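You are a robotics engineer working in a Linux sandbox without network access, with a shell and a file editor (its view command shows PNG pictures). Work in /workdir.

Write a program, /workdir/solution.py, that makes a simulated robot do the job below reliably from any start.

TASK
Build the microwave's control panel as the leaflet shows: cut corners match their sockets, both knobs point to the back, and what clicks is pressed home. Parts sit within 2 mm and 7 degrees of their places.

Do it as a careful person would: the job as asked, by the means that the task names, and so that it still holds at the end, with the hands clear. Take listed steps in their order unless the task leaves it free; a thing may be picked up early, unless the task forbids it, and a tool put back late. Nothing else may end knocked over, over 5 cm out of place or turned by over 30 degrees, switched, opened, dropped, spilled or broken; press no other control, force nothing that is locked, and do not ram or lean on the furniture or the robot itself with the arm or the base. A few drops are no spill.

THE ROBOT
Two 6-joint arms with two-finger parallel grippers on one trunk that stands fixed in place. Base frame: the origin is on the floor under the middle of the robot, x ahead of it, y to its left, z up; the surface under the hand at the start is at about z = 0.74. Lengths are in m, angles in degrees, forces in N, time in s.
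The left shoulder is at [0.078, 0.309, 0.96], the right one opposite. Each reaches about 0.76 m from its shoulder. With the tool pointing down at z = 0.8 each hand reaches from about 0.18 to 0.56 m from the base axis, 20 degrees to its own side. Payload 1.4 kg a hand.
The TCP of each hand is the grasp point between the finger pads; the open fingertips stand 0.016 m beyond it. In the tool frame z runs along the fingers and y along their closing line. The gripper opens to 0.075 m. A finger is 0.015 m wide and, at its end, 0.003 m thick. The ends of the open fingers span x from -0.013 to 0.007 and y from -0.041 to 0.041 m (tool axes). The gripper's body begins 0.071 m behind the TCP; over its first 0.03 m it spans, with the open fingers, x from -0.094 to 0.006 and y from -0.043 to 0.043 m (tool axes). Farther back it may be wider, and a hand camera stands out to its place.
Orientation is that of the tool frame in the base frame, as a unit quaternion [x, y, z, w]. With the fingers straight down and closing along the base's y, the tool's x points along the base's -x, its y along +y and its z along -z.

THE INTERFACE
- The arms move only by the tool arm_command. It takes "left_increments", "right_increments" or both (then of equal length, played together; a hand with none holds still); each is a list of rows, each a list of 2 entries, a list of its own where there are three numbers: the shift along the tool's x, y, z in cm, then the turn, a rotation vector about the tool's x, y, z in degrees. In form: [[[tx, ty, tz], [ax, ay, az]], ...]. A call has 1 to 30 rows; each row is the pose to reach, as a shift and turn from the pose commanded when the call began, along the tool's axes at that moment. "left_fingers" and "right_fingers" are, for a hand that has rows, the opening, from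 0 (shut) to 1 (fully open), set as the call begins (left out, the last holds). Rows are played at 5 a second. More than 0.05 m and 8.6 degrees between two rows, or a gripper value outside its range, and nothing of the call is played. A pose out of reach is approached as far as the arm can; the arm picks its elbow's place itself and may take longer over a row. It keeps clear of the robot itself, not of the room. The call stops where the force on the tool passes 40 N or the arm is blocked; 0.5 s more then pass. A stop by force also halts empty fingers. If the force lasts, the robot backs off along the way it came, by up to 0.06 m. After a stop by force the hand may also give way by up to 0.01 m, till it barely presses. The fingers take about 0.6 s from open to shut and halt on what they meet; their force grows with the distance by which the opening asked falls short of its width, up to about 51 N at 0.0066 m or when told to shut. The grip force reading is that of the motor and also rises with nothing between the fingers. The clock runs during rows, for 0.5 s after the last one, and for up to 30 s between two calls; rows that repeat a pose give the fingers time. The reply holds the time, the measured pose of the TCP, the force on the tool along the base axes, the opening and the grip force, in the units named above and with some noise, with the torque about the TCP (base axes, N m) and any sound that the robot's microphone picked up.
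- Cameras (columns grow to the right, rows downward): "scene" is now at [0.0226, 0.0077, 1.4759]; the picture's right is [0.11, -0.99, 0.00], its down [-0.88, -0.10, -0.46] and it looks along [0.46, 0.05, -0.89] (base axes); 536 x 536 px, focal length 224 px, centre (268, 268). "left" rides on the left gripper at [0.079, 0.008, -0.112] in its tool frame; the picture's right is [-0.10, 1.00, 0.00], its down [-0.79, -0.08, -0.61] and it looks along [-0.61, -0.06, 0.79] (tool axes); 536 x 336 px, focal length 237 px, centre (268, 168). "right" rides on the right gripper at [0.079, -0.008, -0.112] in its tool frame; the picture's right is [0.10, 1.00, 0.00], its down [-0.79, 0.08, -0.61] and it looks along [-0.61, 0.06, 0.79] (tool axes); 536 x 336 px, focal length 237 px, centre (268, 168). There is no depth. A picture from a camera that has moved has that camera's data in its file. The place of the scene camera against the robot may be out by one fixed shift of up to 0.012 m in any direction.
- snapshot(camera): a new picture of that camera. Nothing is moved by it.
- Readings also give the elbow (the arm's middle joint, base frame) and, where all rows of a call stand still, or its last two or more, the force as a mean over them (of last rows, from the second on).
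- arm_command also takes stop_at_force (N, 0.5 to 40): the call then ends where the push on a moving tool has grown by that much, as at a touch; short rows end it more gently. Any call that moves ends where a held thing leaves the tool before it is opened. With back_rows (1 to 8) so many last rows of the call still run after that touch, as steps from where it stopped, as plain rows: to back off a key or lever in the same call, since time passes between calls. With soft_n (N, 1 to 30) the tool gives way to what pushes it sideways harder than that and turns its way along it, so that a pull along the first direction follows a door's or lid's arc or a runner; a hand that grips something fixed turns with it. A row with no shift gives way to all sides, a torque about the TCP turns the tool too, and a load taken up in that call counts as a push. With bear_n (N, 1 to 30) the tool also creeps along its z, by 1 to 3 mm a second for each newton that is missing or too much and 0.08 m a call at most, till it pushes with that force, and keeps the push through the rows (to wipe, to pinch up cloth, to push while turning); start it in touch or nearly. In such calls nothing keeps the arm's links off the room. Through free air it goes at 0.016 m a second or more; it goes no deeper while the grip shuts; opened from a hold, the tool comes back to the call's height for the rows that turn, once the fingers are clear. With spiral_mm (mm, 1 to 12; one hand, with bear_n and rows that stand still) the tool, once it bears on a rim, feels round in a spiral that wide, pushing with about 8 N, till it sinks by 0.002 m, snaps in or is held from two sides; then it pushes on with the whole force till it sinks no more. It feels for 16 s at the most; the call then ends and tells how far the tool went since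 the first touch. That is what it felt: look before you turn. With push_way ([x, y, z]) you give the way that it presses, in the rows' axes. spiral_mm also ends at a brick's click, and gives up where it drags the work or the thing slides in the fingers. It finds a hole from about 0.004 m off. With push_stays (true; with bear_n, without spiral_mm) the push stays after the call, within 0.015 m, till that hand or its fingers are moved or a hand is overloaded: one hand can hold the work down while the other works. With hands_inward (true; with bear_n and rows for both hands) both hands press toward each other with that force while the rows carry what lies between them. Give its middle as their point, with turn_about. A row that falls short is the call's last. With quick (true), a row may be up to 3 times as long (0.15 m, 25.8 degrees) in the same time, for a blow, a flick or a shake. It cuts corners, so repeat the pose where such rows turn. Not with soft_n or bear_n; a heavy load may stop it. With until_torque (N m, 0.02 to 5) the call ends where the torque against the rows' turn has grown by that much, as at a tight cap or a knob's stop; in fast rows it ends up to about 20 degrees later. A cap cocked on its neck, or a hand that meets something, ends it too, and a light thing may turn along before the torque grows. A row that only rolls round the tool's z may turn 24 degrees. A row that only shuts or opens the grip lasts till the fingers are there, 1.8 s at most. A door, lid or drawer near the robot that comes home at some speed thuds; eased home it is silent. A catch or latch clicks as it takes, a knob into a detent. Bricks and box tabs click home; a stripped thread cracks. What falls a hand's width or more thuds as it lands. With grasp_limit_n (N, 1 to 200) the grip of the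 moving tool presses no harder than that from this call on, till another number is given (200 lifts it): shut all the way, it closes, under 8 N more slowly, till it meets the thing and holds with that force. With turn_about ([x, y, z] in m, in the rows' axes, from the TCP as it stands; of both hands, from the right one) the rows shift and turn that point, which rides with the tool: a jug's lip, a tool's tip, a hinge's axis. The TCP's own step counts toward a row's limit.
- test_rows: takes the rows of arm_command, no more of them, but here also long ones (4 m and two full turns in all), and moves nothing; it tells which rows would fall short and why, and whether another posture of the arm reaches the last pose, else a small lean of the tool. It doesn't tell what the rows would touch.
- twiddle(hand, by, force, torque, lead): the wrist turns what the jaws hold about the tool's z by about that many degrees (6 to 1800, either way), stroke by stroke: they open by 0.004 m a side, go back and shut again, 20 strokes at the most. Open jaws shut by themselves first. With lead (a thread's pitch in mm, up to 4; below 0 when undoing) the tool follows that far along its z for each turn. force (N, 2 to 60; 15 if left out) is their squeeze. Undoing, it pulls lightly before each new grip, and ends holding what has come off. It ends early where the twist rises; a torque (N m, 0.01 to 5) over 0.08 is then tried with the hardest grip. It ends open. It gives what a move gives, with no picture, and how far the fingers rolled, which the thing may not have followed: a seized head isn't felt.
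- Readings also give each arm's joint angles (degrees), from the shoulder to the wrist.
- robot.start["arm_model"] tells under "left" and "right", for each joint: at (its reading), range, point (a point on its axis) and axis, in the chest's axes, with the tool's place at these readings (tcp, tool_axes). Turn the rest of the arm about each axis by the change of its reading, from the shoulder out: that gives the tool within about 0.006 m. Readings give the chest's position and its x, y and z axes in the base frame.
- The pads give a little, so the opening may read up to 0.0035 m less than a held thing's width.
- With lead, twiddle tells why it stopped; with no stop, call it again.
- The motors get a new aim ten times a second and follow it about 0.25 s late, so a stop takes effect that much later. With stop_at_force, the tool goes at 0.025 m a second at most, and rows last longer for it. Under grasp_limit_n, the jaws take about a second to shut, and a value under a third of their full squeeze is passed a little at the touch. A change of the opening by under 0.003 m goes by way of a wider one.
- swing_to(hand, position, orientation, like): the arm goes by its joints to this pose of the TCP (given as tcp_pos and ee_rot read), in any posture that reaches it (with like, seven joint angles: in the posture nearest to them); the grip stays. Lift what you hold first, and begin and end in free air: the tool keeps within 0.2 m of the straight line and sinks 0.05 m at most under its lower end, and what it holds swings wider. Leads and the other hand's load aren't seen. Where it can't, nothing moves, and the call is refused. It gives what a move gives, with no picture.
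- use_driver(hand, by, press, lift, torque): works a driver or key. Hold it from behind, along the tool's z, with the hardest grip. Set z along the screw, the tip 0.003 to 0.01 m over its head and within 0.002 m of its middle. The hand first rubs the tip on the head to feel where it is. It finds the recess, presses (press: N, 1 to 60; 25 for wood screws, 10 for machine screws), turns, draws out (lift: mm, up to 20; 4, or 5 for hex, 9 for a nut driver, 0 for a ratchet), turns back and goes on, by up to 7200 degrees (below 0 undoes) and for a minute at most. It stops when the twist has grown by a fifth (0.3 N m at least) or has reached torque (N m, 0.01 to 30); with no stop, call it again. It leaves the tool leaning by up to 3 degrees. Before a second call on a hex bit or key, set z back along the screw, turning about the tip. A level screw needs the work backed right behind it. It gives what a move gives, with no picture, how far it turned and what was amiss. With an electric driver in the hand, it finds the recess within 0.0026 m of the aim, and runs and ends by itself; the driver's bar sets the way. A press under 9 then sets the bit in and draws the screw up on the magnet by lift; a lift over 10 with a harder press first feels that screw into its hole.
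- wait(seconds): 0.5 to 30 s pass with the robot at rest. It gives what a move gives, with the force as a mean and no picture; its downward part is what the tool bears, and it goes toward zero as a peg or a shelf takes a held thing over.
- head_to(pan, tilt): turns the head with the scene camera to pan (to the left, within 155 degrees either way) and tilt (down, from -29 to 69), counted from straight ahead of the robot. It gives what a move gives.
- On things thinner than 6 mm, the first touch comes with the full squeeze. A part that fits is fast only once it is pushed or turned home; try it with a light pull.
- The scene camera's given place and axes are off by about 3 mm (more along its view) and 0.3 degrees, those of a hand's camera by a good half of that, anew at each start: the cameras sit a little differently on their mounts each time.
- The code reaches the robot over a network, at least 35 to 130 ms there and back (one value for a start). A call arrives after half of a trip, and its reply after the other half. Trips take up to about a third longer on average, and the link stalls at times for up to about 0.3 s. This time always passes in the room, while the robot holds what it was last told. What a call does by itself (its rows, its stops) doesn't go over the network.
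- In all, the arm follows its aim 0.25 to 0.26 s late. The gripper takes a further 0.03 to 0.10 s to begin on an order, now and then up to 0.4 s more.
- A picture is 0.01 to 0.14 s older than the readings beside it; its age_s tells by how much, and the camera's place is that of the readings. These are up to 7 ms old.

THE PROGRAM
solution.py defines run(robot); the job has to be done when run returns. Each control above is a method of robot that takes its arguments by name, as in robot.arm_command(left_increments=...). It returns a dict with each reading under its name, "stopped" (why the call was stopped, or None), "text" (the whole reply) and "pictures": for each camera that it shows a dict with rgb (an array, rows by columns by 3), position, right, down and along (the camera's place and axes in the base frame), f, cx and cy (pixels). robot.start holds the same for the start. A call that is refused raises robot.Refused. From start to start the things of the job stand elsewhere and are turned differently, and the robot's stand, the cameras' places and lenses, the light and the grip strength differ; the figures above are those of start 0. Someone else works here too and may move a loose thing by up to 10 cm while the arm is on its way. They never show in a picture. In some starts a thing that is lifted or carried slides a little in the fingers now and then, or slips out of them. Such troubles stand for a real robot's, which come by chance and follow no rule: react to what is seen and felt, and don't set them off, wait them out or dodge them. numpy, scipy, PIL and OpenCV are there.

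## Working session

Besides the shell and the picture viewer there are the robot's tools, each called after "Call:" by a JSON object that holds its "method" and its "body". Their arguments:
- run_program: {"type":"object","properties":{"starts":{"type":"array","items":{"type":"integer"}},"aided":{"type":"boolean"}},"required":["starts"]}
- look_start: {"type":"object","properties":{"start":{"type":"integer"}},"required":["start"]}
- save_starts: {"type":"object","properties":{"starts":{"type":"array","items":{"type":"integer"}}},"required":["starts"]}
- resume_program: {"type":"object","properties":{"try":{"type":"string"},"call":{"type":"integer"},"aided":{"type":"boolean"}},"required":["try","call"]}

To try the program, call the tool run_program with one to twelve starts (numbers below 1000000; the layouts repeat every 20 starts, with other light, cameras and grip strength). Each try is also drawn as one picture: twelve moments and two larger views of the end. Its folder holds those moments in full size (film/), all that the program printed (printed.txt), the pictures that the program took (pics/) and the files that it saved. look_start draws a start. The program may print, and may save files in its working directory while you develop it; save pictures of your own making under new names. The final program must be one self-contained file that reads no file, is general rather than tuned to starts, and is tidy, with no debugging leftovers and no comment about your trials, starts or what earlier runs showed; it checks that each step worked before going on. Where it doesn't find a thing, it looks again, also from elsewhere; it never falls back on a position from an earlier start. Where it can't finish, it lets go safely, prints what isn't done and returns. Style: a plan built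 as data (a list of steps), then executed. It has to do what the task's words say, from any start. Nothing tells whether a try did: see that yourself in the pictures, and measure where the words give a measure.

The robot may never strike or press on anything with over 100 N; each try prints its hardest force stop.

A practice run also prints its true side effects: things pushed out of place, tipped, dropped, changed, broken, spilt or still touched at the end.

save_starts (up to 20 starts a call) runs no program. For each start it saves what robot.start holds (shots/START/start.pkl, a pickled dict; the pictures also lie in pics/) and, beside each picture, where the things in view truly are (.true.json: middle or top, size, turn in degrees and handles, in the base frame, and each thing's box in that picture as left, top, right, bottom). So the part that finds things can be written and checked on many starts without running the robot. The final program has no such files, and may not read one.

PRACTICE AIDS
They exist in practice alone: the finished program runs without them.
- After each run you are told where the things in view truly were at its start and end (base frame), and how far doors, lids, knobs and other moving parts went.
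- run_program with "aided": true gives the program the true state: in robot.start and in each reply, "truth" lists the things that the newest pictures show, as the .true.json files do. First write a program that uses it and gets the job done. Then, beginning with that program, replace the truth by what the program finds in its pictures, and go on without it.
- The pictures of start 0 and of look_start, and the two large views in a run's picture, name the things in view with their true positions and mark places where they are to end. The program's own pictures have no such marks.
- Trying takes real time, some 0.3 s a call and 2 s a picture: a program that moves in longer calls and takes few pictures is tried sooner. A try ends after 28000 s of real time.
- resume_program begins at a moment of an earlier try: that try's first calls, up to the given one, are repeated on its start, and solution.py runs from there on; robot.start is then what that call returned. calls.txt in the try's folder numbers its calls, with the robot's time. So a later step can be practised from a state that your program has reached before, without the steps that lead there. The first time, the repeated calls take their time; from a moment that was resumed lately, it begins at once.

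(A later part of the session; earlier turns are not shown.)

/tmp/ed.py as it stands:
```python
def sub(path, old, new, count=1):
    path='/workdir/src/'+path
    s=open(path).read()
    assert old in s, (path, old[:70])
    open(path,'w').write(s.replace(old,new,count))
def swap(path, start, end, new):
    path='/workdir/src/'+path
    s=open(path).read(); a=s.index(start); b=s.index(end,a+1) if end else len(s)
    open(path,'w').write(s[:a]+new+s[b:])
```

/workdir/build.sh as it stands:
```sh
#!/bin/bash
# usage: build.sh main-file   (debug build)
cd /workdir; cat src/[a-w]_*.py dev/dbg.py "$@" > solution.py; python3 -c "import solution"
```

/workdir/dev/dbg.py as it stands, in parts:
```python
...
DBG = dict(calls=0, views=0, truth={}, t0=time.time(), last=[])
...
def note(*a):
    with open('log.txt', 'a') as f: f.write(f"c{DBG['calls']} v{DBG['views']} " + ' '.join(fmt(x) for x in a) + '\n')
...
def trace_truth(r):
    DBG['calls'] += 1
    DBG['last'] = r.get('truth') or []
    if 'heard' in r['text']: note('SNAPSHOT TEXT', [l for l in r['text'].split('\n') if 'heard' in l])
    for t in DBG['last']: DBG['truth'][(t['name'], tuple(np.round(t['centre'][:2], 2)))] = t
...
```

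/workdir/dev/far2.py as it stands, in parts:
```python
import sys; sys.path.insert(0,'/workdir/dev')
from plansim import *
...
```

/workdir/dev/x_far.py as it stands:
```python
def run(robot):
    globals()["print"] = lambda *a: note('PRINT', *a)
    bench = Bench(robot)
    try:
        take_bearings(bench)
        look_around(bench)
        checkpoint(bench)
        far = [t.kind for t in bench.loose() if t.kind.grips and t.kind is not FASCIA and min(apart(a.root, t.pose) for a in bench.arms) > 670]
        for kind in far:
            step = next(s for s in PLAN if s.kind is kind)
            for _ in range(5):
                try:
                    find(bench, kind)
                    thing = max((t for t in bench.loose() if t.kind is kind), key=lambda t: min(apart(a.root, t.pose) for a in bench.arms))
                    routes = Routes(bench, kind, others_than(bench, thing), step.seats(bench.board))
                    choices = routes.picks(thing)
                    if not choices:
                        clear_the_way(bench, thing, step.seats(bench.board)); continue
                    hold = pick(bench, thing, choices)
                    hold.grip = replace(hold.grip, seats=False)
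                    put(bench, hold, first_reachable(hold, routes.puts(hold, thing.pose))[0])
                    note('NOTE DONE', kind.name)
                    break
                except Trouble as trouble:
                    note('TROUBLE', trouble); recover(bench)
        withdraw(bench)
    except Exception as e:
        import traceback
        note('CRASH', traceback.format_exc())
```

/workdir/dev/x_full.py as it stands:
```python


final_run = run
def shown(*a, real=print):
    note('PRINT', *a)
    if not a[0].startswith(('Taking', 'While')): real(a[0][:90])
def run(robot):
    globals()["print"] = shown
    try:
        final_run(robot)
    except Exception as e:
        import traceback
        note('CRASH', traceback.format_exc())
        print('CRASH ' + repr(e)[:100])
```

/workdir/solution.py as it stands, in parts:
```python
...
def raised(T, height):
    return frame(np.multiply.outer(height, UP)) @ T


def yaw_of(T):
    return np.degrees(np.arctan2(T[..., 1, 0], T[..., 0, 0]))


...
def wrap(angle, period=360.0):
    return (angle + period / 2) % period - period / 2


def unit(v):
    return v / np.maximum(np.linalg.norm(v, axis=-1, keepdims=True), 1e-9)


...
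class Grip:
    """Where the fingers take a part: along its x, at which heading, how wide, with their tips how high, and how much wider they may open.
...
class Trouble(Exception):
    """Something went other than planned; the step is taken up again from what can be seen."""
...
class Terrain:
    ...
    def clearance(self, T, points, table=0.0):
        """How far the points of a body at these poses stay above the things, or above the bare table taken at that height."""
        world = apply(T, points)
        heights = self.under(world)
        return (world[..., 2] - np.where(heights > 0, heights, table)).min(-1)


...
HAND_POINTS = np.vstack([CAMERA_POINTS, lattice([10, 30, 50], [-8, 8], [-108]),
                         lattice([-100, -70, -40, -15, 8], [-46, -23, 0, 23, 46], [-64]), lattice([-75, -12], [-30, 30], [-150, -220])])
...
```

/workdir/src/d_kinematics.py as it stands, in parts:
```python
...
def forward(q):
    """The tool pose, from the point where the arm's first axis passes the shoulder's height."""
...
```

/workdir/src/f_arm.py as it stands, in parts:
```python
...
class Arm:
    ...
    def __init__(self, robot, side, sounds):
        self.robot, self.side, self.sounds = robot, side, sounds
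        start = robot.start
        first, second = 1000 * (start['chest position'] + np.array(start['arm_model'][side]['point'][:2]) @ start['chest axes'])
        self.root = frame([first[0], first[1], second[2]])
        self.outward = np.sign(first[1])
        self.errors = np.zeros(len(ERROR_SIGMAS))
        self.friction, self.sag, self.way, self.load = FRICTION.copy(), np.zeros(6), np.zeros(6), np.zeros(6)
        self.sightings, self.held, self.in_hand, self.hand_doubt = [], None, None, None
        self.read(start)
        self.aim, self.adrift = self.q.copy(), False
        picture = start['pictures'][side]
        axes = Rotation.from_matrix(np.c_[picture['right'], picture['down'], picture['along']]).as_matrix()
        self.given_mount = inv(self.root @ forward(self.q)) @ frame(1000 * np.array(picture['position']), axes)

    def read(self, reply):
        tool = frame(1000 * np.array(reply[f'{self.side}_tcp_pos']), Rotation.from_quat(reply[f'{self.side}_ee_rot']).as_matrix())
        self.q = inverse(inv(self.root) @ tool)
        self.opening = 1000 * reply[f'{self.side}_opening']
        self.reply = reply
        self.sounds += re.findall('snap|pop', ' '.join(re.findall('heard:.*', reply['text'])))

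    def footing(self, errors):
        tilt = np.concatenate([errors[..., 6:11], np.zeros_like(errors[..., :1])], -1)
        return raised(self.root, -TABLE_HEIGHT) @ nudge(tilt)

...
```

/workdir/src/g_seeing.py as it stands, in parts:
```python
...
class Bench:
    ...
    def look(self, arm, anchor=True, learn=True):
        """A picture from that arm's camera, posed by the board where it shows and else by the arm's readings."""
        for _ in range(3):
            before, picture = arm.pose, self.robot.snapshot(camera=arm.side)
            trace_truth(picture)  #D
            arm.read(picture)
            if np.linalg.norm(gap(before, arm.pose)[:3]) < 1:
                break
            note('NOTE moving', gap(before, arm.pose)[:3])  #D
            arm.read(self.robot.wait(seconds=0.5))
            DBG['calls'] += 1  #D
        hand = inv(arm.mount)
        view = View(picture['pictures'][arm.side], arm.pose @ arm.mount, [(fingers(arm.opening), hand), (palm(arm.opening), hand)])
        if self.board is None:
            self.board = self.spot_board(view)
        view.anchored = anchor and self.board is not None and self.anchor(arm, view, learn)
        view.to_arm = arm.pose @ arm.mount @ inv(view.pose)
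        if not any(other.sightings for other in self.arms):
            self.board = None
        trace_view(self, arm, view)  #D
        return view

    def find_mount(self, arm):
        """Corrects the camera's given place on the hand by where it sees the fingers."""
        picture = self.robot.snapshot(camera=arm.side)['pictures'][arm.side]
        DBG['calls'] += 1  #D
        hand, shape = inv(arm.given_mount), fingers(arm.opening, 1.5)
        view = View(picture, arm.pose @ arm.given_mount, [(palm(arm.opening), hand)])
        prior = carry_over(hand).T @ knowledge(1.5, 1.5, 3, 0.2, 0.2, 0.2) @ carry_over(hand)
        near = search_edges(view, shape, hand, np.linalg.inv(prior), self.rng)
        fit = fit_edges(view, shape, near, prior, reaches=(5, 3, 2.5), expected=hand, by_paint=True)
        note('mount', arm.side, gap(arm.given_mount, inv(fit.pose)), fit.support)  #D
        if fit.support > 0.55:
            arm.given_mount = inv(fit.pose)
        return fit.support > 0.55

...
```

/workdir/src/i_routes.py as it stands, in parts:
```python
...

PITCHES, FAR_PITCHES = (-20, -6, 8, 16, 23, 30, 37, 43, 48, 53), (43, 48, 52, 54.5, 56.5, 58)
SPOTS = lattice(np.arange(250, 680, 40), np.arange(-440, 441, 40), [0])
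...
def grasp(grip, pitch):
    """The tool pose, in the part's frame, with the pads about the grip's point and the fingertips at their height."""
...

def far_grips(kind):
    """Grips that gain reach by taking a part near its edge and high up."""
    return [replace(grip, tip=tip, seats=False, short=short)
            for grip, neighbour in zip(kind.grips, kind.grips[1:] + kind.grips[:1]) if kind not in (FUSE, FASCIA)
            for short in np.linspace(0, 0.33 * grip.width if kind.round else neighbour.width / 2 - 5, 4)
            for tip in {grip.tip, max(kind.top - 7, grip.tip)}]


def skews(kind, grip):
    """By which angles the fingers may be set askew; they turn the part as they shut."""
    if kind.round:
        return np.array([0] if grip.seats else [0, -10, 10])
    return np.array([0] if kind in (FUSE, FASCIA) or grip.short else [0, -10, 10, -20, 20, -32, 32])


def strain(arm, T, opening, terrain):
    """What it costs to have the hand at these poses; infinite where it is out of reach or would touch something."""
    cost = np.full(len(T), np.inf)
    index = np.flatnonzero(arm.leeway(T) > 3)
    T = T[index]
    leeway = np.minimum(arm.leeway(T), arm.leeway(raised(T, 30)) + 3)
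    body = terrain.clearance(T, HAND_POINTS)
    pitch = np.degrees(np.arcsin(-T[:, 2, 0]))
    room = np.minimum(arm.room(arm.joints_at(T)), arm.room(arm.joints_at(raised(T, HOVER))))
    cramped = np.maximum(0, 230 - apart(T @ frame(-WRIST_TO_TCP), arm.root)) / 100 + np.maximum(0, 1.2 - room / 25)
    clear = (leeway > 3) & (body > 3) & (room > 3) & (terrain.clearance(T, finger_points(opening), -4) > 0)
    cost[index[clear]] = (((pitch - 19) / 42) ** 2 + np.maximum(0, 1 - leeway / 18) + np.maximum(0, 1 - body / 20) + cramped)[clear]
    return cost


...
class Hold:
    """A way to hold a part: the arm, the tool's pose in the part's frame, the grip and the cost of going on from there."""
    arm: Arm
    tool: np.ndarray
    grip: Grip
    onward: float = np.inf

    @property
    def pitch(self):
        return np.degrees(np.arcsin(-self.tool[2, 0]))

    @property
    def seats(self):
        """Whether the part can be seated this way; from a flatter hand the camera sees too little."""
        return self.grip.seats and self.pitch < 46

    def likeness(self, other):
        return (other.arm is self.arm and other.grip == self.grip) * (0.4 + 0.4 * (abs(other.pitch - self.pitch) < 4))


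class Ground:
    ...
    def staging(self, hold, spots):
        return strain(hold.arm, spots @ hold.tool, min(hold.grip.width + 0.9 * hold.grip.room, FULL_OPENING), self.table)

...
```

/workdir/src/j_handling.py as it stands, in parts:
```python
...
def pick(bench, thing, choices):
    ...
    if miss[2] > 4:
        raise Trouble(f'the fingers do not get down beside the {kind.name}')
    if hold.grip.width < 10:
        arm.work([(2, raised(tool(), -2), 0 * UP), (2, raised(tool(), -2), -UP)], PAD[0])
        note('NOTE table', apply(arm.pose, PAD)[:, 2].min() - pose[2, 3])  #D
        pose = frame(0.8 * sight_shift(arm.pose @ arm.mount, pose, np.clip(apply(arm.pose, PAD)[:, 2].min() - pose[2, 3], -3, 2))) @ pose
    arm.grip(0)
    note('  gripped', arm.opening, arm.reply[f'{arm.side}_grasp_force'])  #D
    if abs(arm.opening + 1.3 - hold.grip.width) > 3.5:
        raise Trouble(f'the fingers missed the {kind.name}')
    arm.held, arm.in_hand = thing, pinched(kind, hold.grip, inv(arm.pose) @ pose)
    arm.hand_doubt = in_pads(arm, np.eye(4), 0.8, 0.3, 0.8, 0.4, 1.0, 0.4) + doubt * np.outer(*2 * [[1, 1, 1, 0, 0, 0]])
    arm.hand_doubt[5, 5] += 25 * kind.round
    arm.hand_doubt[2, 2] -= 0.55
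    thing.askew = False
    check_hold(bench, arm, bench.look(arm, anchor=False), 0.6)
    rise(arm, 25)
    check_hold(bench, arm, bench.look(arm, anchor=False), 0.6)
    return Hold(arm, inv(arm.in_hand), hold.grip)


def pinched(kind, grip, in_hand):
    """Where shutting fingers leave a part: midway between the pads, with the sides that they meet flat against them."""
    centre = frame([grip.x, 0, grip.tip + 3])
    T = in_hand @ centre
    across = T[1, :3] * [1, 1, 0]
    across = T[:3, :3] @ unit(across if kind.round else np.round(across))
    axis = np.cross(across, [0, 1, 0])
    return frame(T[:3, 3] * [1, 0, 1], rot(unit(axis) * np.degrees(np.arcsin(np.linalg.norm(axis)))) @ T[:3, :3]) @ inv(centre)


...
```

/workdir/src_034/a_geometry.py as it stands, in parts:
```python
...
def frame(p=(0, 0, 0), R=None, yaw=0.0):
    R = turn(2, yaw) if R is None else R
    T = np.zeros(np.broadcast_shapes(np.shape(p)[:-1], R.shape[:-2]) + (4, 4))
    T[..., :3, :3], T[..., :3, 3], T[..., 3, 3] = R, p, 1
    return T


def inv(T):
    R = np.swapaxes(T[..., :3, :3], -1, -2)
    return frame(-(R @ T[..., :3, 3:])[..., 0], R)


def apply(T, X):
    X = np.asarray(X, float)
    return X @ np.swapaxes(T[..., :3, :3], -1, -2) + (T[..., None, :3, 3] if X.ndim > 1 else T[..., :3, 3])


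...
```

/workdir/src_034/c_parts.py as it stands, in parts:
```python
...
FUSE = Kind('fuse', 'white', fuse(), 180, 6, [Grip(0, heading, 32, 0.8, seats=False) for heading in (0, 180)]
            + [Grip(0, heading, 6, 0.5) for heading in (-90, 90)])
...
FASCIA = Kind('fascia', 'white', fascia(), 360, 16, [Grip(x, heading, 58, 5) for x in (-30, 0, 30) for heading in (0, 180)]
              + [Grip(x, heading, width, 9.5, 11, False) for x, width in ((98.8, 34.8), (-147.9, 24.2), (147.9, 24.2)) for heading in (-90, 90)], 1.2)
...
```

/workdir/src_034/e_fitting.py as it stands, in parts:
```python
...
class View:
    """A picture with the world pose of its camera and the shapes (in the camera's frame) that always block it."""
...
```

```bash
cd /workdir && python3 - <<'E'
import sys; sys.path.insert(0,'/workdir/dev')
from ed import *
swap('g_seeing.py','''        for _ in range(3):
            before, picture''','''        hand = inv(arm.mount)
        view = View(picture''','''        picture = arm.picture()
''')
sub('g_seeing.py',"view = View(picture['pictures'][arm.side], arm.pose","view = View(picture, arm.pose")
sub('g_seeing.py',"""        picture = self.robot.snapshot(camera=arm.side)['pictures'][arm.side]
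        DBG['calls'] += 1  #D
""","""        picture = arm.picture()
""")
sub('f_arm.py',"""frame(1000 * np.array(picture['position']), axes)
""","""frame(1000 * np.array(picture['position']), axes)
        self.lens = self.given_mount[:3, 3]
""")
sub('f_arm.py',"""    def footing(self""","""    def picture(self):
        \"\"\"A picture from the hand's camera, taken once the arm is at rest.\"\"\"
        for _ in range(3):
            picture = self.robot.snapshot(camera=self.side)
            trace_truth(picture)  #D
            picture = picture['pictures'][self.side]
            drift = 1000 * np.array(picture['position']) - apply(self.root @ forward(self.q), self.lens)
            if np.linalg.norm(drift) < 1:
                break
            note('NOTE moving', drift)  #D
            self.read(self.robot.wait(seconds=0.5))
            DBG['calls'] += 1  #D
        return picture

    def footing(self""")
E
./build.sh dev/x_far.py; grep -n "def look" -A8 src/g_seeing.py
```

```text
203:    def look(self, arm, anchor=True, learn=True):
204-        """A picture from that arm's camera, posed by the board where it shows and else by the arm's readings."""
205-        picture = arm.picture()
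206-        hand = inv(arm.mount)
207-        view = View(picture, arm.pose @ arm.mount, [(fingers(arm.opening), hand), (palm(arm.opening), hand)])
208-        if self.board is None:
209-            self.board = self.spot_board(view)
210-        view.anchored = anchor and self.board is not None and self.anchor(arm, view, learn)
211-        view.to_arm = arm.pose @ arm.mount @ inv(view.pose)
```

Call:
{"method": "run_program", "body": {"starts": [49], "aided": true}}

```text
start 49: the program ran to its end; ended at 311 s after 250 calls; force stops 0; side effects: none; picture: runs/037_start49/film.png
truly, at the start (base frame, m): power selector middle [0.488, 0.436, 0.758], turned 77.0 degrees; clockwork timer middle [0.581, 0.277, 0.758], turned 0.0 degrees; stop keycap middle [0.391, -0.269, 0.751], turned -37.0 degrees; start keycap middle [0.435, 0.085, 0.751], turned -52.0 degrees; door plunger middle [0.496, -0.31, 0.756], turned -51.0 degrees; display module middle [0.279, 0.244, 0.749], turned -93.0 degrees; relay middle [0.347, 0.353, 0.748], turned -176.0 degrees; buzzer middle [0.575, 0.066, 0.747], turned -25.0 degrees; line fuse middle [0.405, 0.161, 0.755], turned -65.0 degrees; microswitch middle [0.565, -0.077, 0.748], turned 159.0 degrees; microswitch middle [0.704, -0.247, 0.748], turned 179.0 degrees; fascia middle [0.654, -0.048, 0.748], turned 86.0 degrees; display bezel middle [0.38, -0.113, 0.746], turned 112.0 degrees; small knob middle [0.65, -0.264, 0.749], turned -155.0 degrees; large knob middle [0.783, -0.246, 0.749], turned -65.0 degrees; grooved block middle [0.405, 0.161, 0.747], turned -65.0 degrees
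truly, at the end (base frame, m): power selector middle [0.488, 0.436, 0.758], turned 77.0 degrees; clockwork timer middle [0.581, 0.277, 0.758], turned 0.0 degrees; start keycap middle [0.435, 0.085, 0.751], turned -52.0 degrees; door plunger middle [0.496, -0.31, 0.756], turned -51.0 degrees; relay middle [0.347, 0.353, 0.748], turned -176.0 degrees; buzzer middle [0.575, 0.066, 0.747], turned -25.0 degrees; line fuse middle [0.405, 0.161, 0.755], turned -65.0 degrees; microswitch middle [0.565, -0.077, 0.748], turned 159.0 degrees; microswitch middle [0.704, -0.247, 0.748], turned 179.0 degrees; fascia middle [0.654, -0.048, 0.748], turned 86.0 degrees; display bezel middle [0.38, -0.113, 0.746], turned 112.0 degrees; small knob middle [0.65, -0.264, 0.749], turned -155.0 degrees; large knob middle [0.797, -0.244, 0.749], turned -58.0 degrees
```

```bash
cd /workdir && grep -c "NOTE moving" runs/037_start49/log.txt; grep "NOTE moving" runs/037_start49/log.txt | head -5; awk '/PICK/{f=1} f' runs/037_start49/log.txt | grep -v anchor | cut -c1-200 | head -70
```

```text
53
c27 v6 NOTE moving [-0.81 0.72 0.37]
c29 v6 NOTE moving [-0.91 0.74 0.60]
c31 v6 NOTE moving [-1.01 0.64 0.50]
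c58 v14 NOTE moving [-0.63 1.46 0.64]
c60 v14 NOTE moving [-0.63 1.46 0.64]
c220 v41 PICK large knob [775.47 -253.38] -66.94 right cost 5.39 width 38 opening 58.00 short 12.54 tip 10 pitch 54.50 heading 3.06
c223 v42   inspect [775.28 -249.68 3.52] -66.13 0.85 [[e knob [783.00 -246.00 749.00] [740.00 758.00] -65.00 0]]
c223 v42   settle [-3.43 -5.26 19.56]
c224 v42   settle [-3.26 -1.01 -4.65]
c225 v42   settle [1.02 0.03 1.65]
c226 v42 NOTE moving [-0.41 -0.25 0.93]
c228 v43   track [0.17 0.17 -1.47 0.01 -0.19 0.62] 0.82 z 2.04 tool [-14.73 0.26 -9.23 0.25 0.10 0.46]
c228 v43   settle [0.79 0.28 17.23]
c229 v43   settle [3.92 1.05 5.63]
c230 v43   settle [-1.78 0.22 -3.79]
c231 v43   settle [0.03 -0.65 2.10]
c232 v43 NOTE moving [-0.05 -0.07 1.13]
c234 v43 NOTE moving [-0.05 -0.07 1.03]
c236 v44   track [0.79 0.35 -0.89 -0.06 0.13 -0.16] 0.73 z 1.16 tool [-2.56 -0.10 -2.22 0.17 0.07 0.39]
c236 v44   settle [-0.41 -0.22 3.29]
c237 v44   settle [3.05 -0.20 5.61]
c238 v44   settle [-1.93 0.94 -2.61]
c239 v44   settle [1.80 0.59 2.29]
c240 v44   settle [-0.27 -0.65 -2.22]
c241 v45   track [-0.54 -0.16 0.44 -0.39 0.17 0.01] 0.71 z 1.60 tool [2.24 -0.96 1.56 0.35 -0.22 0.59]
c242 v45   gripped 0.10 38.40
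c242 v45 TROUBLE the fingers missed the large knob
c245 v45 PICK large knob [775.28 -249.68] -66.13 right cost 5.38 width 38 opening 58.00 short 12.54 tip 10 pitch 54.50 heading 14.08
c248 v46   inspect [789.18 -248.83 3.41] -58.74 0.83 [[e knob [797.00 -244.00 749.00] [740.00 758.00] -58.00 0]]
c248 v46   settle [-12.87 0.09 37.86]
c248 v46 TROUBLE the right arm does not reach there
c248 v46 TROUBLE no hand can take the large knob
c248 v46 TROUBLE no hand can take the large knob
c248 v46 TROUBLE no hand can take the large knob
```

```bash
cd /workdir
python3 - <<'E'
import sys; sys.path.insert(0,'/workdir/dev')
from ed import *
sub('f_arm.py',"""        self.lens = self.given_mount[:3, 3]
""","")
swap('f_arm.py','    def picture(self):','    def footing(self','''    def picture(self):
        """A picture from the hand's camera. Far out, the arm takes longer to come to rest."""
        if self.q[2] < 50:
            self.read(self.robot.wait(seconds=0.5))
            DBG['calls'] += 1  #D
        reply = self.robot.snapshot(camera=self.side)
        trace_truth(reply)  #D
        return reply['pictures'][self.side]

''')
swap('i_routes.py','def far_grips(kind):','def skews(','''def far_grips(kind):
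    """Grips that gain reach by taking a part high up and short of its middle, but never on a slope that would squeeze it away."""
    margin = 12 if kind.period == 360 else 7
    return [replace(grip, tip=tip, seats=False, short=short)
            for grip, neighbour in zip(kind.grips, kind.grips[1:] + kind.grips[:1]) if kind not in (FUSE, FASCIA)
            for short in {0, *np.linspace(0, 4 if kind.round else max(0, neighbour.width / 2 - margin), 3)}
            for tip in {grip.tip, max(kind.top - 7, grip.tip)}]


''')
sub('i_routes.py','for short in {0, *np.linspace(','for short in {*np.linspace(')
E
./build.sh dev/x_far.py;  OMP_NUM_THREADS=1 python3 dev/plansim.py 0 0 9 19
```

```text
0 [496. -20.] ['fuse 1.0 [502 342] short 0 tip 0.8 p16', 'keycap 4.9 [683  11] short 0 tip 14 p52', 'bezel 4.4 [ 754 -238] short 19 tip 4.8 p48'] 13
9 [503. -35.] ['fuse 1.0 [405 161] short 0 tip 0.8 p16', 'e knob inf [ 783 -246]'] 15
19 [554. -57.] ['fuse 1.0 [400 226] short 0 tip 0.8 p16', 'module 6.9 [764 272] short 0 tip 10 p56', 'lunger 4.6 [ 744 -329] short 0 tip 8 p53'] 10
```

Call:
{"method": "run_program", "body": {"starts": [49,59,20,57], "aided": true}}

```text
start 49: the program ran to its end; ended at 718 s after 534 calls; force stops 0; side effects: none; picture: runs/038_start49/film.png
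truly, at the start (base frame, m): power selector middle [0.488, 0.436, 0.758], turned 77.0 degrees; clockwork timer middle [0.581, 0.277, 0.758], turned 0.0 degrees; stop keycap middle [0.391, -0.269, 0.751], turned -37.0 degrees; start keycap middle [0.435, 0.085, 0.751], turned -52.0 degrees; door plunger middle [0.496, -0.31, 0.756], turned -51.0 degrees; display module middle [0.279, 0.244, 0.749], turned -93.0 degrees; relay middle [0.347, 0.353, 0.748], turned -176.0 degrees; buzzer middle [0.575, 0.066, 0.747], turned -25.0 degrees; line fuse middle [0.405, 0.161, 0.755], turned -65.0 degrees; microswitch middle [0.565, -0.077, 0.748], turned 159.0 degrees; microswitch middle [0.704, -0.247, 0.748], turned 179.0 degrees; fascia middle [0.654, -0.048, 0.748], turned 86.0 degrees; display bezel middle [0.38, -0.113, 0.746], turned 112.0 degrees; small knob middle [0.65, -0.264, 0.749], turned -155.0 degrees; large knob middle [0.783, -0.246, 0.749], turned -65.0 degrees; grooved block middle [0.405, 0.161, 0.747], turned -65.0 degrees
truly, at the end (base frame, m): power selector middle [0.488, 0.436, 0.758], turned 77.0 degrees; clockwork timer middle [0.581, 0.277, 0.758], turned 0.0 degrees; start keycap middle [0.435, 0.085, 0.751], turned -52.0 degrees; door plunger middle [0.496, -0.31, 0.756], turned -51.0 degrees; relay middle [0.347, 0.353, 0.748], turned -176.0 degrees; buzzer middle [0.575, 0.066, 0.747], turned -25.0 degrees; line fuse middle [0.405, 0.161, 0.755], turned -65.0 degrees; microswitch middle [0.565, -0.077, 0.748], turned 159.0 degrees; microswitch middle [0.704, -0.247, 0.748], turned 179.0 degrees; fascia middle [0.654, -0.048, 0.748], turned 86.0 degrees; display bezel middle [0.38, -0.113, 0.746], turned 112.0 degrees; small knob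 middle [0.545, -0.276, 0.749], turned -180.0 degrees

start 59: the program ran to its end; ended at 283 s after 191 calls; force stops 0; side effects: none; picture: runs/038_start59/film.png
truly, at the start (base frame, m): power selector middle [0.546, 0.329, 0.758], turned -46.0 degrees; clockwork timer middle [0.414, 0.081, 0.758], turned -140.0 degrees; stop keycap middle [0.409, -0.344, 0.751], turned -97.0 degrees; start keycap middle [0.503, -0.305, 0.751], turned 81.0 degrees; door plunger middle [0.744, -0.329, 0.756], turned -62.0 degrees; display module middle [0.764, 0.272, 0.749], turned 111.0 degrees; relay middle [0.525, 0.426, 0.748], turned 30.0 degrees; buzzer middle [0.397, 0.375, 0.747], turned 124.0 degrees; line fuse middle [0.4, 0.226, 0.755], turned -120.0 degrees; microswitch middle [0.449, -0.137, 0.748], turned 173.0 degrees; microswitch middle [0.634, -0.373, 0.748], turned -159.0 degrees; fascia middle [0.645, -0.062, 0.748], turned -94.0 degrees; display bezel middle [0.417, -0.195, 0.746], turned -46.0 degrees; small knob middle [0.394, -0.477, 0.749], turned 103.0 degrees; large knob middle [0.464, -0.028, 0.749], turned 154.0 degrees; grooved block middle [0.4, 0.226, 0.747], turned -120.0 degrees
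truly, at the end (base frame, m): power selector middle [0.546, 0.329, 0.758], turned -46.0 degrees; clockwork timer middle [0.414, 0.081, 0.758], turned -140.0 degrees; stop keycap middle [0.409, -0.344, 0.751], turned -97.0 degrees; start keycap middle [0.503, -0.305, 0.751], turned 81.0 degrees; door plunger middle [0.601, -0.326, 0.756], turned -121.0 degrees; display module middle [0.764, 0.273, 0.749], turned 110.0 degrees; relay middle [0.525, 0.426, 0.748], turned 30.0 degrees; microswitch middle [0.634, -0.373, 0.748], turned -159.0 degrees; fascia middle [0.645, -0.062, 0.748], turned -94.0 degrees; display bezel middle [0.417, -0.195, 0.746], turned -46.0 degrees; small knob middle [0.394, -0.477, 0.749], turned 103.0 degrees; large knob middle [0.464, -0.028, 0.749], turned 154.0 degrees; grooved block middle [0.4, 0.226, 0.747], turned -120.0 degrees

start 20: the program ran to its end; ended at 302 s after 206 calls; force stops 0; side effects: none; picture: runs/038_start20/film.png
truly, at the start (base frame, m): power selector middle [0.571, 0.163, 0.758], turned -176.0 degrees; clockwork timer middle [0.347, 0.347, 0.758], turned -66.0 degrees; stop keycap middle [0.683, 0.011, 0.751], turned 75.0 degrees; start keycap middle [0.553, -0.163, 0.751], turned 163.0 degrees; door plunger middle [0.375, -0.255, 0.756], turned -137.0 degrees; display module middle [0.496, 0.216, 0.749], turned -107.0 degrees; relay middle [0.37, 0.099, 0.748], turned -9.0 degrees; buzzer middle [0.342, 0.18, 0.747], turned -49.0 degrees; line fuse middle [0.502, 0.342, 0.755], turned -62.0 degrees; microswitch middle [0.49, -0.234, 0.748], turned 51.0 degrees; microswitch middle [0.383, -0.164, 0.748], turned -18.0 degrees; fascia middle [0.618, -0.048, 0.748], turned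 -90.0 degrees; display bezel middle [0.754, -0.238, 0.746], turned -159.0 degrees; small knob middle [0.278, -0.018, 0.749], turned -98.0 degrees; large knob middle [0.547, -0.353, 0.749], turned -42.0 degrees; grooved block middle [0.502, 0.342, 0.747], turned -62.0 degrees
truly, at the end (base frame, m): power selector middle [0.571, 0.163, 0.758], turned -176.0 degrees; clockwork timer middle [0.347, 0.347, 0.758], turned -66.0 degrees; stop keycap middle [0.446, 0.011, 0.751], turned 1.0 degrees; start keycap middle [0.553, -0.163, 0.751], turned 163.0 degrees; door plunger middle [0.375, -0.255, 0.756], turned -137.0 degrees; display module middle [0.496, 0.216, 0.749], turned -107.0 degrees; relay middle [0.37, 0.099, 0.748], turned -9.0 degrees; buzzer middle [0.342, 0.18, 0.747], turned -49.0 degrees; microswitch middle [0.49, -0.234, 0.748], turned 51.0 degrees; microswitch middle [0.383, -0.164, 0.748], turned -18.0 degrees; fascia middle [0.618, -0.048, 0.748], turned -90.0 degrees; display bezel middle [0.407, -0.113, 0.746], turned -179.0 degrees; small knob middle [0.278, -0.018, 0.749], turned -98.0 degrees; large knob middle [0.547, -0.353, 0.749], turned -42.0 degrees; grooved block middle [0.502, 0.342, 0.747], turned -62.0 degrees

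start 57: the program ran to its end; ended at 272 s after 190 calls; force stops 0; side effects: none; picture: runs/038_start57/film.png
truly, at the start (base frame, m): power selector middle [0.375, 0.084, 0.758], turned -132.0 degrees; clockwork timer middle [0.368, 0.013, 0.758], turned -47.0 degrees; stop keycap middle [0.425, -0.274, 0.751], turned -88.0 degrees; start keycap middle [0.597, -0.304, 0.751], turned -47.0 degrees; door plunger middle [0.579, -0.423, 0.756], turned 39.0 degrees; display module middle [0.211, 0.137, 0.749], turned -44.0 degrees; relay middle [0.389, 0.413, 0.748], turned 60.0 degrees; buzzer middle [0.596, 0.428, 0.747], turned -13.0 degrees; line fuse middle [0.522, 0.32, 0.755], turned -51.0 degrees; fascia middle [0.597, -0.101, 0.748], turned -87.0 degrees; display bezel middle [0.374, -0.119, 0.746], turned 67.0 degrees; small knob middle [0.556, -0.365, 0.749], turned -8.0 degrees; large knob middle [0.446, -0.043, 0.749], turned 166.0 degrees; grooved block middle [0.522, 0.32, 0.747], turned -51.0 degrees
truly, at the end (base frame, m): power selector middle [0.375, 0.084, 0.758], turned -132.0 degrees; clockwork timer middle [0.368, 0.013, 0.758], turned -47.0 degrees; stop keycap middle [0.425, -0.274, 0.751], turned -88.0 degrees; start keycap middle [0.597, -0.304, 0.751], turned -47.0 degrees; door plunger middle [0.579, -0.423, 0.756], turned 39.0 degrees; display module middle [0.211, 0.137, 0.749], turned -44.0 degrees; relay middle [0.389, 0.413, 0.748], turned 60.0 degrees; line fuse middle [0.522, 0.32, 0.755], turned -51.0 degrees; microswitch middle [0.617, -0.196, 0.748], turned -150.0 degrees; microswitch middle [0.661, -0.198, 0.748], turned 147.0 degrees; fascia middle [0.38, -0.314, 0.748], turned -59.0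 degrees; display bezel middle [0.374, -0.119, 0.746], turned 67.0 degrees; small knob middle [0.556, -0.365, 0.749], turned -8.0 degrees; large knob middle [0.446, -0.043, 0.749], turned 166.0 degrees; grooved block middle [0.522, 0.32, 0.747], turned -51.0 degrees
```

```bash
cd /workdir && for s in 49 59 20 57; do echo == $s; grep "PICK\|PUT\|TROUBLE\|DONE\|CRASH\|gripped\|TEXT\|slid" runs/038_start$s/log.txt | cut -c1-170 | head -24; done
```

```text
== 49
c137 v41 PICK small knob [637.42 -270.58] -154.20 right cost 1.14 width 28 opening 48.00 short 0.00 tip 5 pitch 30.00 heading -34.26
c151 v44   gripped 26.60 51.70
c156 v46 PUT [530.00 -280.00] 180.00
c164 v47 PICK large knob [772.92 -255.65] -67.92 right cost 5.51 width 38 opening 58.00 short 4.00 tip 10 pitch 56.50 heading 2.07
c175 v50   gripped 35.00 52.10
c180 v52 TROUBLE the hand can take its part nowhere
c182 v52 TROUBLE in recovery: the hand can take its part nowhere
c184 v52 TROUBLE in recovery: the hand can take its part nowhere
c186 v52 TROUBLE in recovery: the hand can take its part nowhere
c188 v52 TROUBLE in recovery: the hand can take its part nowhere
c255 v70 TEXT [heard: thud, thud]
c289 v82 TROUBLE the large knob is nowhere to be seen
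c291 v82 TROUBLE in recovery: the hand can take its part nowhere
c293 v82 TROUBLE in recovery: the hand can take its part nowhere
c295 v82 TROUBLE in recovery: the hand can take its part nowhere
c297 v82 TROUBLE in recovery: the hand can take its part nowhere
c402 v112 TROUBLE the large knob is nowhere to be seen
c404 v112 TROUBLE in recovery: the hand can take its part nowhere
c406 v112 TROUBLE in recovery: the hand can take its part nowhere
c408 v112 TROUBLE in recovery: the hand can take its part nowhere
c410 v112 TROUBLE in recovery: the hand can take its part nowhere
c516 v142 TROUBLE the large knob is nowhere to be seen
c518 v142 TROUBLE in recovery: the hand can take its part nowhere
c520 v142 TROUBLE in recovery: the hand can take its part nowhere
== 59
c142 v40 PICK display module [771.44 285.47] 111.88 left cost 8.69 width 50 opening 75.00 short 0.00 tip 10 pitch 56.50 heading 1.89
c160 v44   gripped 54.90 50.40
c160 v44 TROUBLE the fingers missed the display module
c162 v44 TROUBLE no hand can take the display module
c162 v44 TROUBLE no hand can take the display module
c162 v44 TROUBLE no hand can take the display module
c162 v44 TROUBLE no hand can take the display module
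c165 v44 PICK door plunger [759.03 -324.98] 117.45 right cost 6.60 width 24 opening 47.00 short 0.00 tip 11 pitch 56.50 heading 17.36
c176 v47   gripped 22.80 49.60
c182 v49 PUT [610.00 -320.00] 60.00
c189 v50 NOTE DONE door plunger
c189 v50 TROUBLE no hand can take the fuse
c189 v50 TROUBLE no hand can take the fuse
c189 v50 TROUBLE no hand can take the fuse
c189 v50 TROUBLE no hand can take the fuse
c189 v50 TROUBLE no hand can take the fuse
== 20
c144 v41 PICK stop keycap [687.80 -2.53] 72.51 left cost 5.39 width 13.70 opening 36.70 short 0.00 tip 14 pitch 52.00 heading -27.49
c155 v44   gripped 12.90 51.60
c161 v46 PUT [450.00 0.00] 0.00
c168 v47 NOTE DONE stop keycap
c171 v47 PICK bezel [758.82 -255.14] 20.56 right cost 4.88 width 28 opening 48.00 short 9.50 tip 4.80 pitch 52.00 heading 20.43
c191 v51   gripped 26.90 50.60
c197 v53 PUT [410.00 -120.00] 0.00
c204 v54 NOTE DONE bezel
== 57
c143 v41 PICK fascia [592.20 -107.42] -87.44 right cost 1.02 width 34.80 opening 45.80 short 0.00 tip 9.50 pitch 23.00 heading 2.58
c151 v44   gripped 33.40 53.90
c155 v46 PUT [370.00 -320.00] -60.00
c163 v47 PICK microswitch [738.57 -166.81] 18.22 right cost 3.52 width 20 opening 40.00 short 0.00 tip 6.50 pitch 53.00 heading 18.22
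c175 v50   gripped 18.90 53.70
c181 v52 PUT [610.00 -200.00] 30.00
c188 v53 NOTE DONE microswitch
```

```bash
cd /workdir && python3 - <<'E'
import sys; sys.path.insert(0,'/workdir/dev')
from ed import *
sub('i_routes.py','(43, 48, 52, 54.5, 56.5, 58)','(43, 48, 52, 54.5, 56.5, 58, 59.5)')
sub('i_routes.py','for tip in {grip.tip, max(kind.top - 7, grip.tip)}]','for tip in {grip.tip, max(kind.top - 7, grip.tip), kind.top - 4.5}]')
sub('i_routes.py','body = terrain.clearance(T, HAND_POINTS)','body = terrain.clearance(T, HAND_POINTS, -2)')
sub('i_routes.py','''        return strain(hold.arm, spots @ hold.tool, min(''','''        tool = raised(hold.tool, max(0, 2 - apply(hold.tool, HAND_POINTS)[:, 2].min()))
        return strain(hold.arm, spots @ tool, min(''')
sub('i_routes.py','''    @property
    def seats(self):''','''    @property
    def skew(self):
        return abs(wrap(yaw_of(self.tool) - self.grip.heading, 180))

    @property
    def seats(self):''')
swap('j_handling.py','''    if abs(arm.opening + 1.3 - hold.grip.width) > 3.5:''','''    arm.hand_doubt = in_pads''','''    grip, skew = hold.grip, 0 if kind.round else hold.skew
    excess = arm.opening + 1.3 - grip.width
    if not -3.5 < excess < 3.5 + 0.25 * skew:
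        raise Trouble(f'the fingers missed the {kind.name}')
    jammed = skew > 5 and excess > 1.6
    if jammed:
        grip = replace(grip, width=grip.width + excess, seats=False)
    arm.held, arm.in_hand = thing, pinched(grip, inv(arm.pose) @ pose, turns=not (kind.round or jammed))
''')
sub('j_handling.py','return Hold(arm, inv(arm.in_hand), hold.grip)','return Hold(arm, inv(arm.in_hand), grip)')
sub('j_handling.py','''def pinched(kind, grip, in_hand):
    """Where shutting fingers leave a part: midway between the pads, with the sides that they meet flat against them."""''','''def pinched(grip, in_hand, turns):
    """Where shutting fingers leave a part: upright midway between the pads and, if it turns, with its sides flat against them."""''')
sub('j_handling.py','unit(across if kind.round else np.round(across))','unit(np.round(across) if turns else across)')
E
./build.sh dev/x_far.py;  OMP_NUM_THREADS=1 python3 dev/plansim.py 0 0 9 19; cat > /tmp/t.py <<'E'
import sys; sys.path.insert(0,'/workdir')
from solution import *
for tip in (0,5,10,12.5):
    print(tip,[round(apply(grasp(Grip(0,0,0,tip),p),HAND_POINTS)[:,2].min(),1) for p in (52,54.5,56.5,58,59.5)])
E
python3 /tmp/t.py
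```

```text
0 [496. -20.] ['fuse 1.0 [502 342] short 0 tip 0.8 p16', 'keycap 4.9 [683  11] short 0 tip 14 p52', 'bezel 4.4 [ 754 -238] short 19 tip 4.8 p48'] 11
9 [503. -35.] ['fuse 1.0 [405 161] short 0 tip 0.8 p16', 'e knob inf [ 783 -246]'] 13
19 [554. -57.] ['fuse 1.0 [400 226] short 0 tip 0.8 p16', 'module 6.6 [764 272] short 0 tip 12.5 p56', 'lunger 4.4 [ 744 -329] short 0 tip 8 p53'] 11
0 [np.float64(7.5), np.float64(0.3), np.float64(-5.6), np.float64(-10.0), np.float64(-14.4)]
5 [np.float64(12.5), np.float64(5.3), np.float64(-0.6), np.float64(-5.0), np.float64(-9.4)]
10 [np.float64(17.5), np.float64(10.3), np.float64(4.4), np.float64(-0.0), np.float64(-4.4)]
12.5 [np.float64(20.0), np.float64(12.8), np.float64(6.9), np.float64(2.5), np.float64(-1.9)]
```

```bash
cd /workdir && sed -i 's/t.kind is not FASCIA and min/t.kind is not FASCIA and t.score > 0.6 and min/; s/thing = max((t for t in bench.loose() if t.kind is kind), key/thing = max((t for t in bench.loose() if t.kind is kind and t.score > 0.6), key/; s/note(.TROUBLE., trouble); recover(bench)/note("TROUBLE", trouble)\n                    if not recover(bench): return/' dev/x_far.py && ./build.sh dev/x_far.py
```

```text
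(no output)
```

Call:
{"method": "run_program", "body": {"starts": [49,59,69,79], "aided": true}}

```text
start 49: the program ran to its end; ended at 271 s after 196 calls; force stops 0; side effects: none; picture: runs/039_start49/film.png
truly, at the start (base frame, m): power selector middle [0.488, 0.436, 0.758], turned 77.0 degrees; clockwork timer middle [0.581, 0.277, 0.758], turned 0.0 degrees; stop keycap middle [0.391, -0.269, 0.751], turned -37.0 degrees; start keycap middle [0.435, 0.085, 0.751], turned -52.0 degrees; door plunger middle [0.496, -0.31, 0.756], turned -51.0 degrees; display module middle [0.279, 0.244, 0.749], turned -93.0 degrees; relay middle [0.347, 0.353, 0.748], turned -176.0 degrees; buzzer middle [0.575, 0.066, 0.747], turned -25.0 degrees; line fuse middle [0.405, 0.161, 0.755], turned -65.0 degrees; microswitch middle [0.565, -0.077, 0.748], turned 159.0 degrees; microswitch middle [0.704, -0.247, 0.748], turned 179.0 degrees; fascia middle [0.654, -0.048, 0.748], turned 86.0 degrees; display bezel middle [0.38, -0.113, 0.746], turned 112.0 degrees; small knob middle [0.65, -0.264, 0.749], turned -155.0 degrees; large knob middle [0.783, -0.246, 0.749], turned -65.0 degrees; grooved block middle [0.405, 0.161, 0.747], turned -65.0 degrees
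truly, at the end (base frame, m): power selector middle [0.488, 0.436, 0.758], turned 77.0 degrees; clockwork timer middle [0.581, 0.277, 0.758], turned 0.0 degrees; start keycap middle [0.435, 0.085, 0.751], turned -52.0 degrees; door plunger middle [0.496, -0.31, 0.756], turned -51.0 degrees; relay middle [0.347, 0.353, 0.748], turned -176.0 degrees; buzzer middle [0.575, 0.066, 0.747], turned -25.0 degrees; line fuse middle [0.405, 0.161, 0.755], turned -65.0 degrees; microswitch middle [0.565, -0.077, 0.748], turned 159.0 degrees; microswitch middle [0.704, -0.247, 0.748], turned 179.0 degrees; fascia middle [0.654, -0.048, 0.748], turned 86.0 degrees; display bezel middle [0.38, -0.113, 0.746], turned 112.0 degrees; small knob middle [0.547, -0.277, 0.749], turned -121.0 degrees; large knob middle [0.626, -0.273, 0.749], turned -29.0 degrees

start 59: the program ran to its end; ended at 274 s after 198 calls; force stops 0; side effects: none; picture: runs/039_start59/film.png
truly, at the start (base frame, m): power selector middle [0.546, 0.329, 0.758], turned -46.0 degrees; clockwork timer middle [0.414, 0.081, 0.758], turned -140.0 degrees; stop keycap middle [0.409, -0.344, 0.751], turned -97.0 degrees; start keycap middle [0.503, -0.305, 0.751], turned 81.0 degrees; door plunger middle [0.744, -0.329, 0.756], turned -62.0 degrees; display module middle [0.764, 0.272, 0.749], turned 111.0 degrees; relay middle [0.525, 0.426, 0.748], turned 30.0 degrees; buzzer middle [0.397, 0.375, 0.747], turned 124.0 degrees; line fuse middle [0.4, 0.226, 0.755], turned -120.0 degrees; microswitch middle [0.449, -0.137, 0.748], turned 173.0 degrees; microswitch middle [0.634, -0.373, 0.748], turned -159.0 degrees; fascia middle [0.645, -0.062, 0.748], turned -94.0 degrees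; display bezel middle [0.417, -0.195, 0.746], turned -46.0 degrees; small knob middle [0.394, -0.477, 0.749], turned 103.0 degrees; large knob middle [0.464, -0.028, 0.749], turned 154.0 degrees; grooved block middle [0.4, 0.226, 0.747], turned -120.0 degrees
truly, at the end (base frame, m): power selector middle [0.546, 0.329, 0.758], turned -46.0 degrees; clockwork timer middle [0.414, 0.081, 0.758], turned -140.0 degrees; stop keycap middle [0.409, -0.344, 0.751], turned -97.0 degrees; start keycap middle [0.503, -0.305, 0.751], turned 81.0 degrees; door plunger middle [0.601, -0.327, 0.756], turned -122.0 degrees; display module middle [0.606, 0.352, 0.749], turned 60.0 degrees; relay middle [0.525, 0.426, 0.748], turned 30.0 degrees; microswitch middle [0.634, -0.373, 0.748], turned -159.0 degrees; fascia middle [0.645, -0.062, 0.748], turned -94.0 degrees; display bezel middle [0.417, -0.195, 0.746], turned -46.0 degrees; small knob middle [0.394, -0.477, 0.749], turned 103.0 degrees; large knob middle [0.464, -0.028, 0.749], turned 154.0 degrees; grooved block middle [0.4, 0.226, 0.747], turned -120.0 degrees

start 69: the program ran to its end; ended at 293 s after 193 calls; force stops 0; side effects: none; picture: runs/039_start69/film.png
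truly, at the start (base frame, m): power selector middle [0.488, 0.436, 0.758], turned 77.0 degrees; clockwork timer middle [0.581, 0.277, 0.758], turned 0.0 degrees; stop keycap middle [0.391, -0.269, 0.751], turned -37.0 degrees; start keycap middle [0.435, 0.085, 0.751], turned -52.0 degrees; door plunger middle [0.496, -0.31, 0.756], turned -51.0 degrees; display module middle [0.279, 0.244, 0.749], turned -93.0 degrees; relay middle [0.347, 0.353, 0.748], turned -176.0 degrees; buzzer middle [0.575, 0.066, 0.747], turned -25.0 degrees; line fuse middle [0.405, 0.161, 0.755], turned -65.0 degrees; microswitch middle [0.565, -0.077, 0.748], turned 159.0 degrees; microswitch middle [0.704, -0.247, 0.748], turned 179.0 degrees; fascia middle [0.654, -0.048, 0.748], turned 86.0 degrees; display bezel middle [0.38, -0.113, 0.746], turned 112.0 degrees; small knob middle [0.65, -0.264, 0.749], turned -155.0 degrees; large knob middle [0.783, -0.246, 0.749], turned -65.0 degrees; grooved block middle [0.405, 0.161, 0.747], turned -65.0 degrees
truly, at the end (base frame, m): power selector middle [0.488, 0.436, 0.758], turned 77.0 degrees; clockwork timer middle [0.581, 0.277, 0.758], turned 0.0 degrees; stop keycap middle [0.391, -0.269, 0.751], turned -37.0 degrees; start keycap middle [0.435, 0.085, 0.751], turned -52.0 degrees; door plunger middle [0.496, -0.31, 0.756], turned -51.0 degrees; display module middle [0.279, 0.244, 0.749], turned -93.0 degrees; relay middle [0.347, 0.353, 0.748], turned -176.0 degrees; buzzer middle [0.575, 0.066, 0.747], turned -25.0 degrees; line fuse middle [0.405, 0.161, 0.755], turned -65.0 degrees; microswitch middle [0.565, -0.077, 0.748], turned 159.0 degrees; microswitch middle [0.704, -0.247, 0.748], turned 179.0 degrees; fascia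 middle [0.654, -0.048, 0.748], turned 86.0 degrees; display bezel middle [0.38, -0.113, 0.746], turned 112.0 degrees; small knob middle [0.543, -0.278, 0.749], turned -88.0 degrees; large knob middle [0.624, -0.273, 0.749], turned -25.0 degrees

start 79: the program ran to its end; ended at 306 s after 212 calls; force stops 0; side effects: none; picture: runs/039_start79/film.png
truly, at the start (base frame, m): clockwork timer middle [0.414, 0.081, 0.758], turned -140.0 degrees; stop keycap middle [0.409, -0.344, 0.751], turned -97.0 degrees; start keycap middle [0.503, -0.305, 0.751], turned 81.0 degrees; door plunger middle [0.744, -0.329, 0.756], turned -62.0 degrees; display module middle [0.764, 0.272, 0.749], turned 111.0 degrees; relay middle [0.525, 0.426, 0.748], turned 30.0 degrees; buzzer middle [0.397, 0.375, 0.747], turned 124.0 degrees; line fuse middle [0.4, 0.226, 0.755], turned -120.0 degrees; microswitch middle [0.449, -0.137, 0.748], turned 173.0 degrees; microswitch middle [0.634, -0.373, 0.748], turned -159.0 degrees; fascia middle [0.645, -0.062, 0.748], turned -94.0 degrees; display bezel middle [0.417, -0.195, 0.746], turned -46.0 degrees; small knob middle [0.394, -0.477, 0.749], turned 103.0 degrees; large knob middle [0.464, -0.028, 0.749], turned 154.0 degrees; grooved block middle [0.4, 0.226, 0.747], turned -120.0 degrees
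truly, at the end (base frame, m): power selector middle [0.546, 0.329, 0.758], turned -46.0 degrees; clockwork timer middle [0.414, 0.081, 0.758], turned -140.0 degrees; stop keycap middle [0.409, -0.344, 0.751], turned -97.0 degrees; start keycap middle [0.503, -0.305, 0.751], turned 81.0 degrees; door plunger middle [0.597, -0.325, 0.756], turned -122.0 degrees; display module middle [0.648, 0.311, 0.749], turned 29.0 degrees; relay middle [0.525, 0.426, 0.748], turned 30.0 degrees; microswitch middle [0.634, -0.373, 0.748], turned -159.0 degrees; fascia middle [0.645, -0.062, 0.748], turned -94.0 degrees; display bezel middle [0.417, -0.195, 0.746], turned -46.0 degrees; small knob middle [0.394, -0.477, 0.749], turned 103.0 degrees; large knob middle [0.464, -0.028, 0.749], turned 154.0 degrees; grooved block middle [0.4, 0.226, 0.747], turned -120.0 degrees
```

```bash
cd /workdir && for s in 49 59 69 79; do echo == $s; grep "PICK\|TROUBLE\|CRASH\|gripped\|TEXT\|slid" runs/039_start$s/log.txt | cut -c1-170 | head -14; done; cat dev/sm.py
```

```text
== 49
c137 v41 PICK small knob [638.70 -269.99] -154.90 right cost 1.14 width 28 opening 48.00 short 0.00 tip 5 pitch 30.00 heading -34.95
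c147 v44   gripped 26.60 51.80
c161 v47 PICK large knob [774.62 -254.28] -67.99 right cost 5.28 width 38 opening 58.00 short 4.00 tip 12.50 pitch 56.50 heading 2.04
c181 v51   gripped 34.90 52.20
== 59
c142 v40 PICK display module [773.29 284.84] 111.37 left cost 8.79 width 50 opening 75.00 short 0.00 tip 12.50 pitch 58.00 heading 1.44
c153 v43   gripped 54.90 49.70
c169 v46 PICK door plunger [760.12 -325.49] 117.35 right cost 6.19 width 24 opening 47.00 short 0.00 tip 13.50 pitch 56.50 heading 17.31
c183 v49   gripped 22.80 50.50
== 69
c140 v41 PICK small knob [639.54 -269.03] -155.05 right cost 1.14 width 28 opening 48.00 short 0.00 tip 5 pitch 30.00 heading 25.00
c148 v44   gripped 26.90 51.90
c160 v47 PICK large knob [773.80 -252.33] -68.15 right cost 5.27 width 38 opening 58.00 short 4.00 tip 12.50 pitch 56.50 heading 2.03
c178 v50   gripped 34.10 52.00
== 79
c142 v40 PICK display module [773.13 284.45] 111.70 left cost 7.32 width 50 opening 73.00 short 0.00 tip 12.50 pitch 58.00 heading 11.70
c163 v44   gripped 49.10 50.10
c179 v47 PICK door plunger [752.84 -325.48] 118.18 right cost 5.38 width 24 opening 47.00 short 0.00 tip 13.50 pitch 54.50 heading 18.32
c183 v48 TROUBLE the right arm does not reach there
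c184 v48 PICK door plunger [762.34 -321.99] 117.81 right cost 6.33 width 24 opening 47.00 short 0.00 tip 11 pitch 56.50 heading 18.23
c197 v51   gripped 23.20 49.70
c210 v54 TROUBLE no hand can take the fuse
c210 v54 TROUBLE no hand can take the fuse
c210 v54 TROUBLE no hand can take the fuse
c210 v54 TROUBLE no hand can take the fuse
c210 v54 TROUBLE no hand can take the fuse
"""sm.py RUN.. : one line per pick"""
import sys,re
for run in sys.argv[1:]:
    print('==',run); out=''
    for l in open(f'/workdir/runs/{run}/log.txt'):
        m=re.match(r'c(\d+) v(\d+) +(\S+) ?(.*)',l)
        if not m: continue
        c,v,k,r=m.groups(); n=[float(x) for x in re.findall(r'-?\d+\.?\d*',r)]
        if k=='PICK':
            if out: print(out)
            out=f"c{c} v{v} {r.split(' [')[0][:10]} {'L' if ' left ' in r else 'R'}{n[3]:.1f}"
        elif k=='PUT': out+=' PUT'
        elif k=='SEAT': out+=f' SEAT(v{v} p{n[1]:.0f} h{n[2]:.0f})'
        elif k=='way': out+=' w'
        elif k=='gauge': out+=f' g{n[0]:.1f}'
        elif k=='TEXT': out+=' <'+r.strip('[]').replace('heard: ','')[:34]+'>'
        elif k=='TROUBLE': out+=f' !c{c}v{v} {r[4:50]}!'
        elif k=='POKE': out+=' POKE'
        elif k=='NOTE': out+=' '+r[:60]
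        elif k=='AFTER': out+=' A('+' '.join(f'{x:.1f}' for x in n[:7])+')'
        elif k=='CRASH': out+=' CRASH'
    print(out)
```

```bash
cd /workdir && ./build.sh dev/x_full.py && rm -rf src_040 && cp -r src src_040 && df -h /workdir | tail -1 && du -sh runs
```

```text
/dev/vda        252G  8.1G   74G  10% /
6.6G	runs
```

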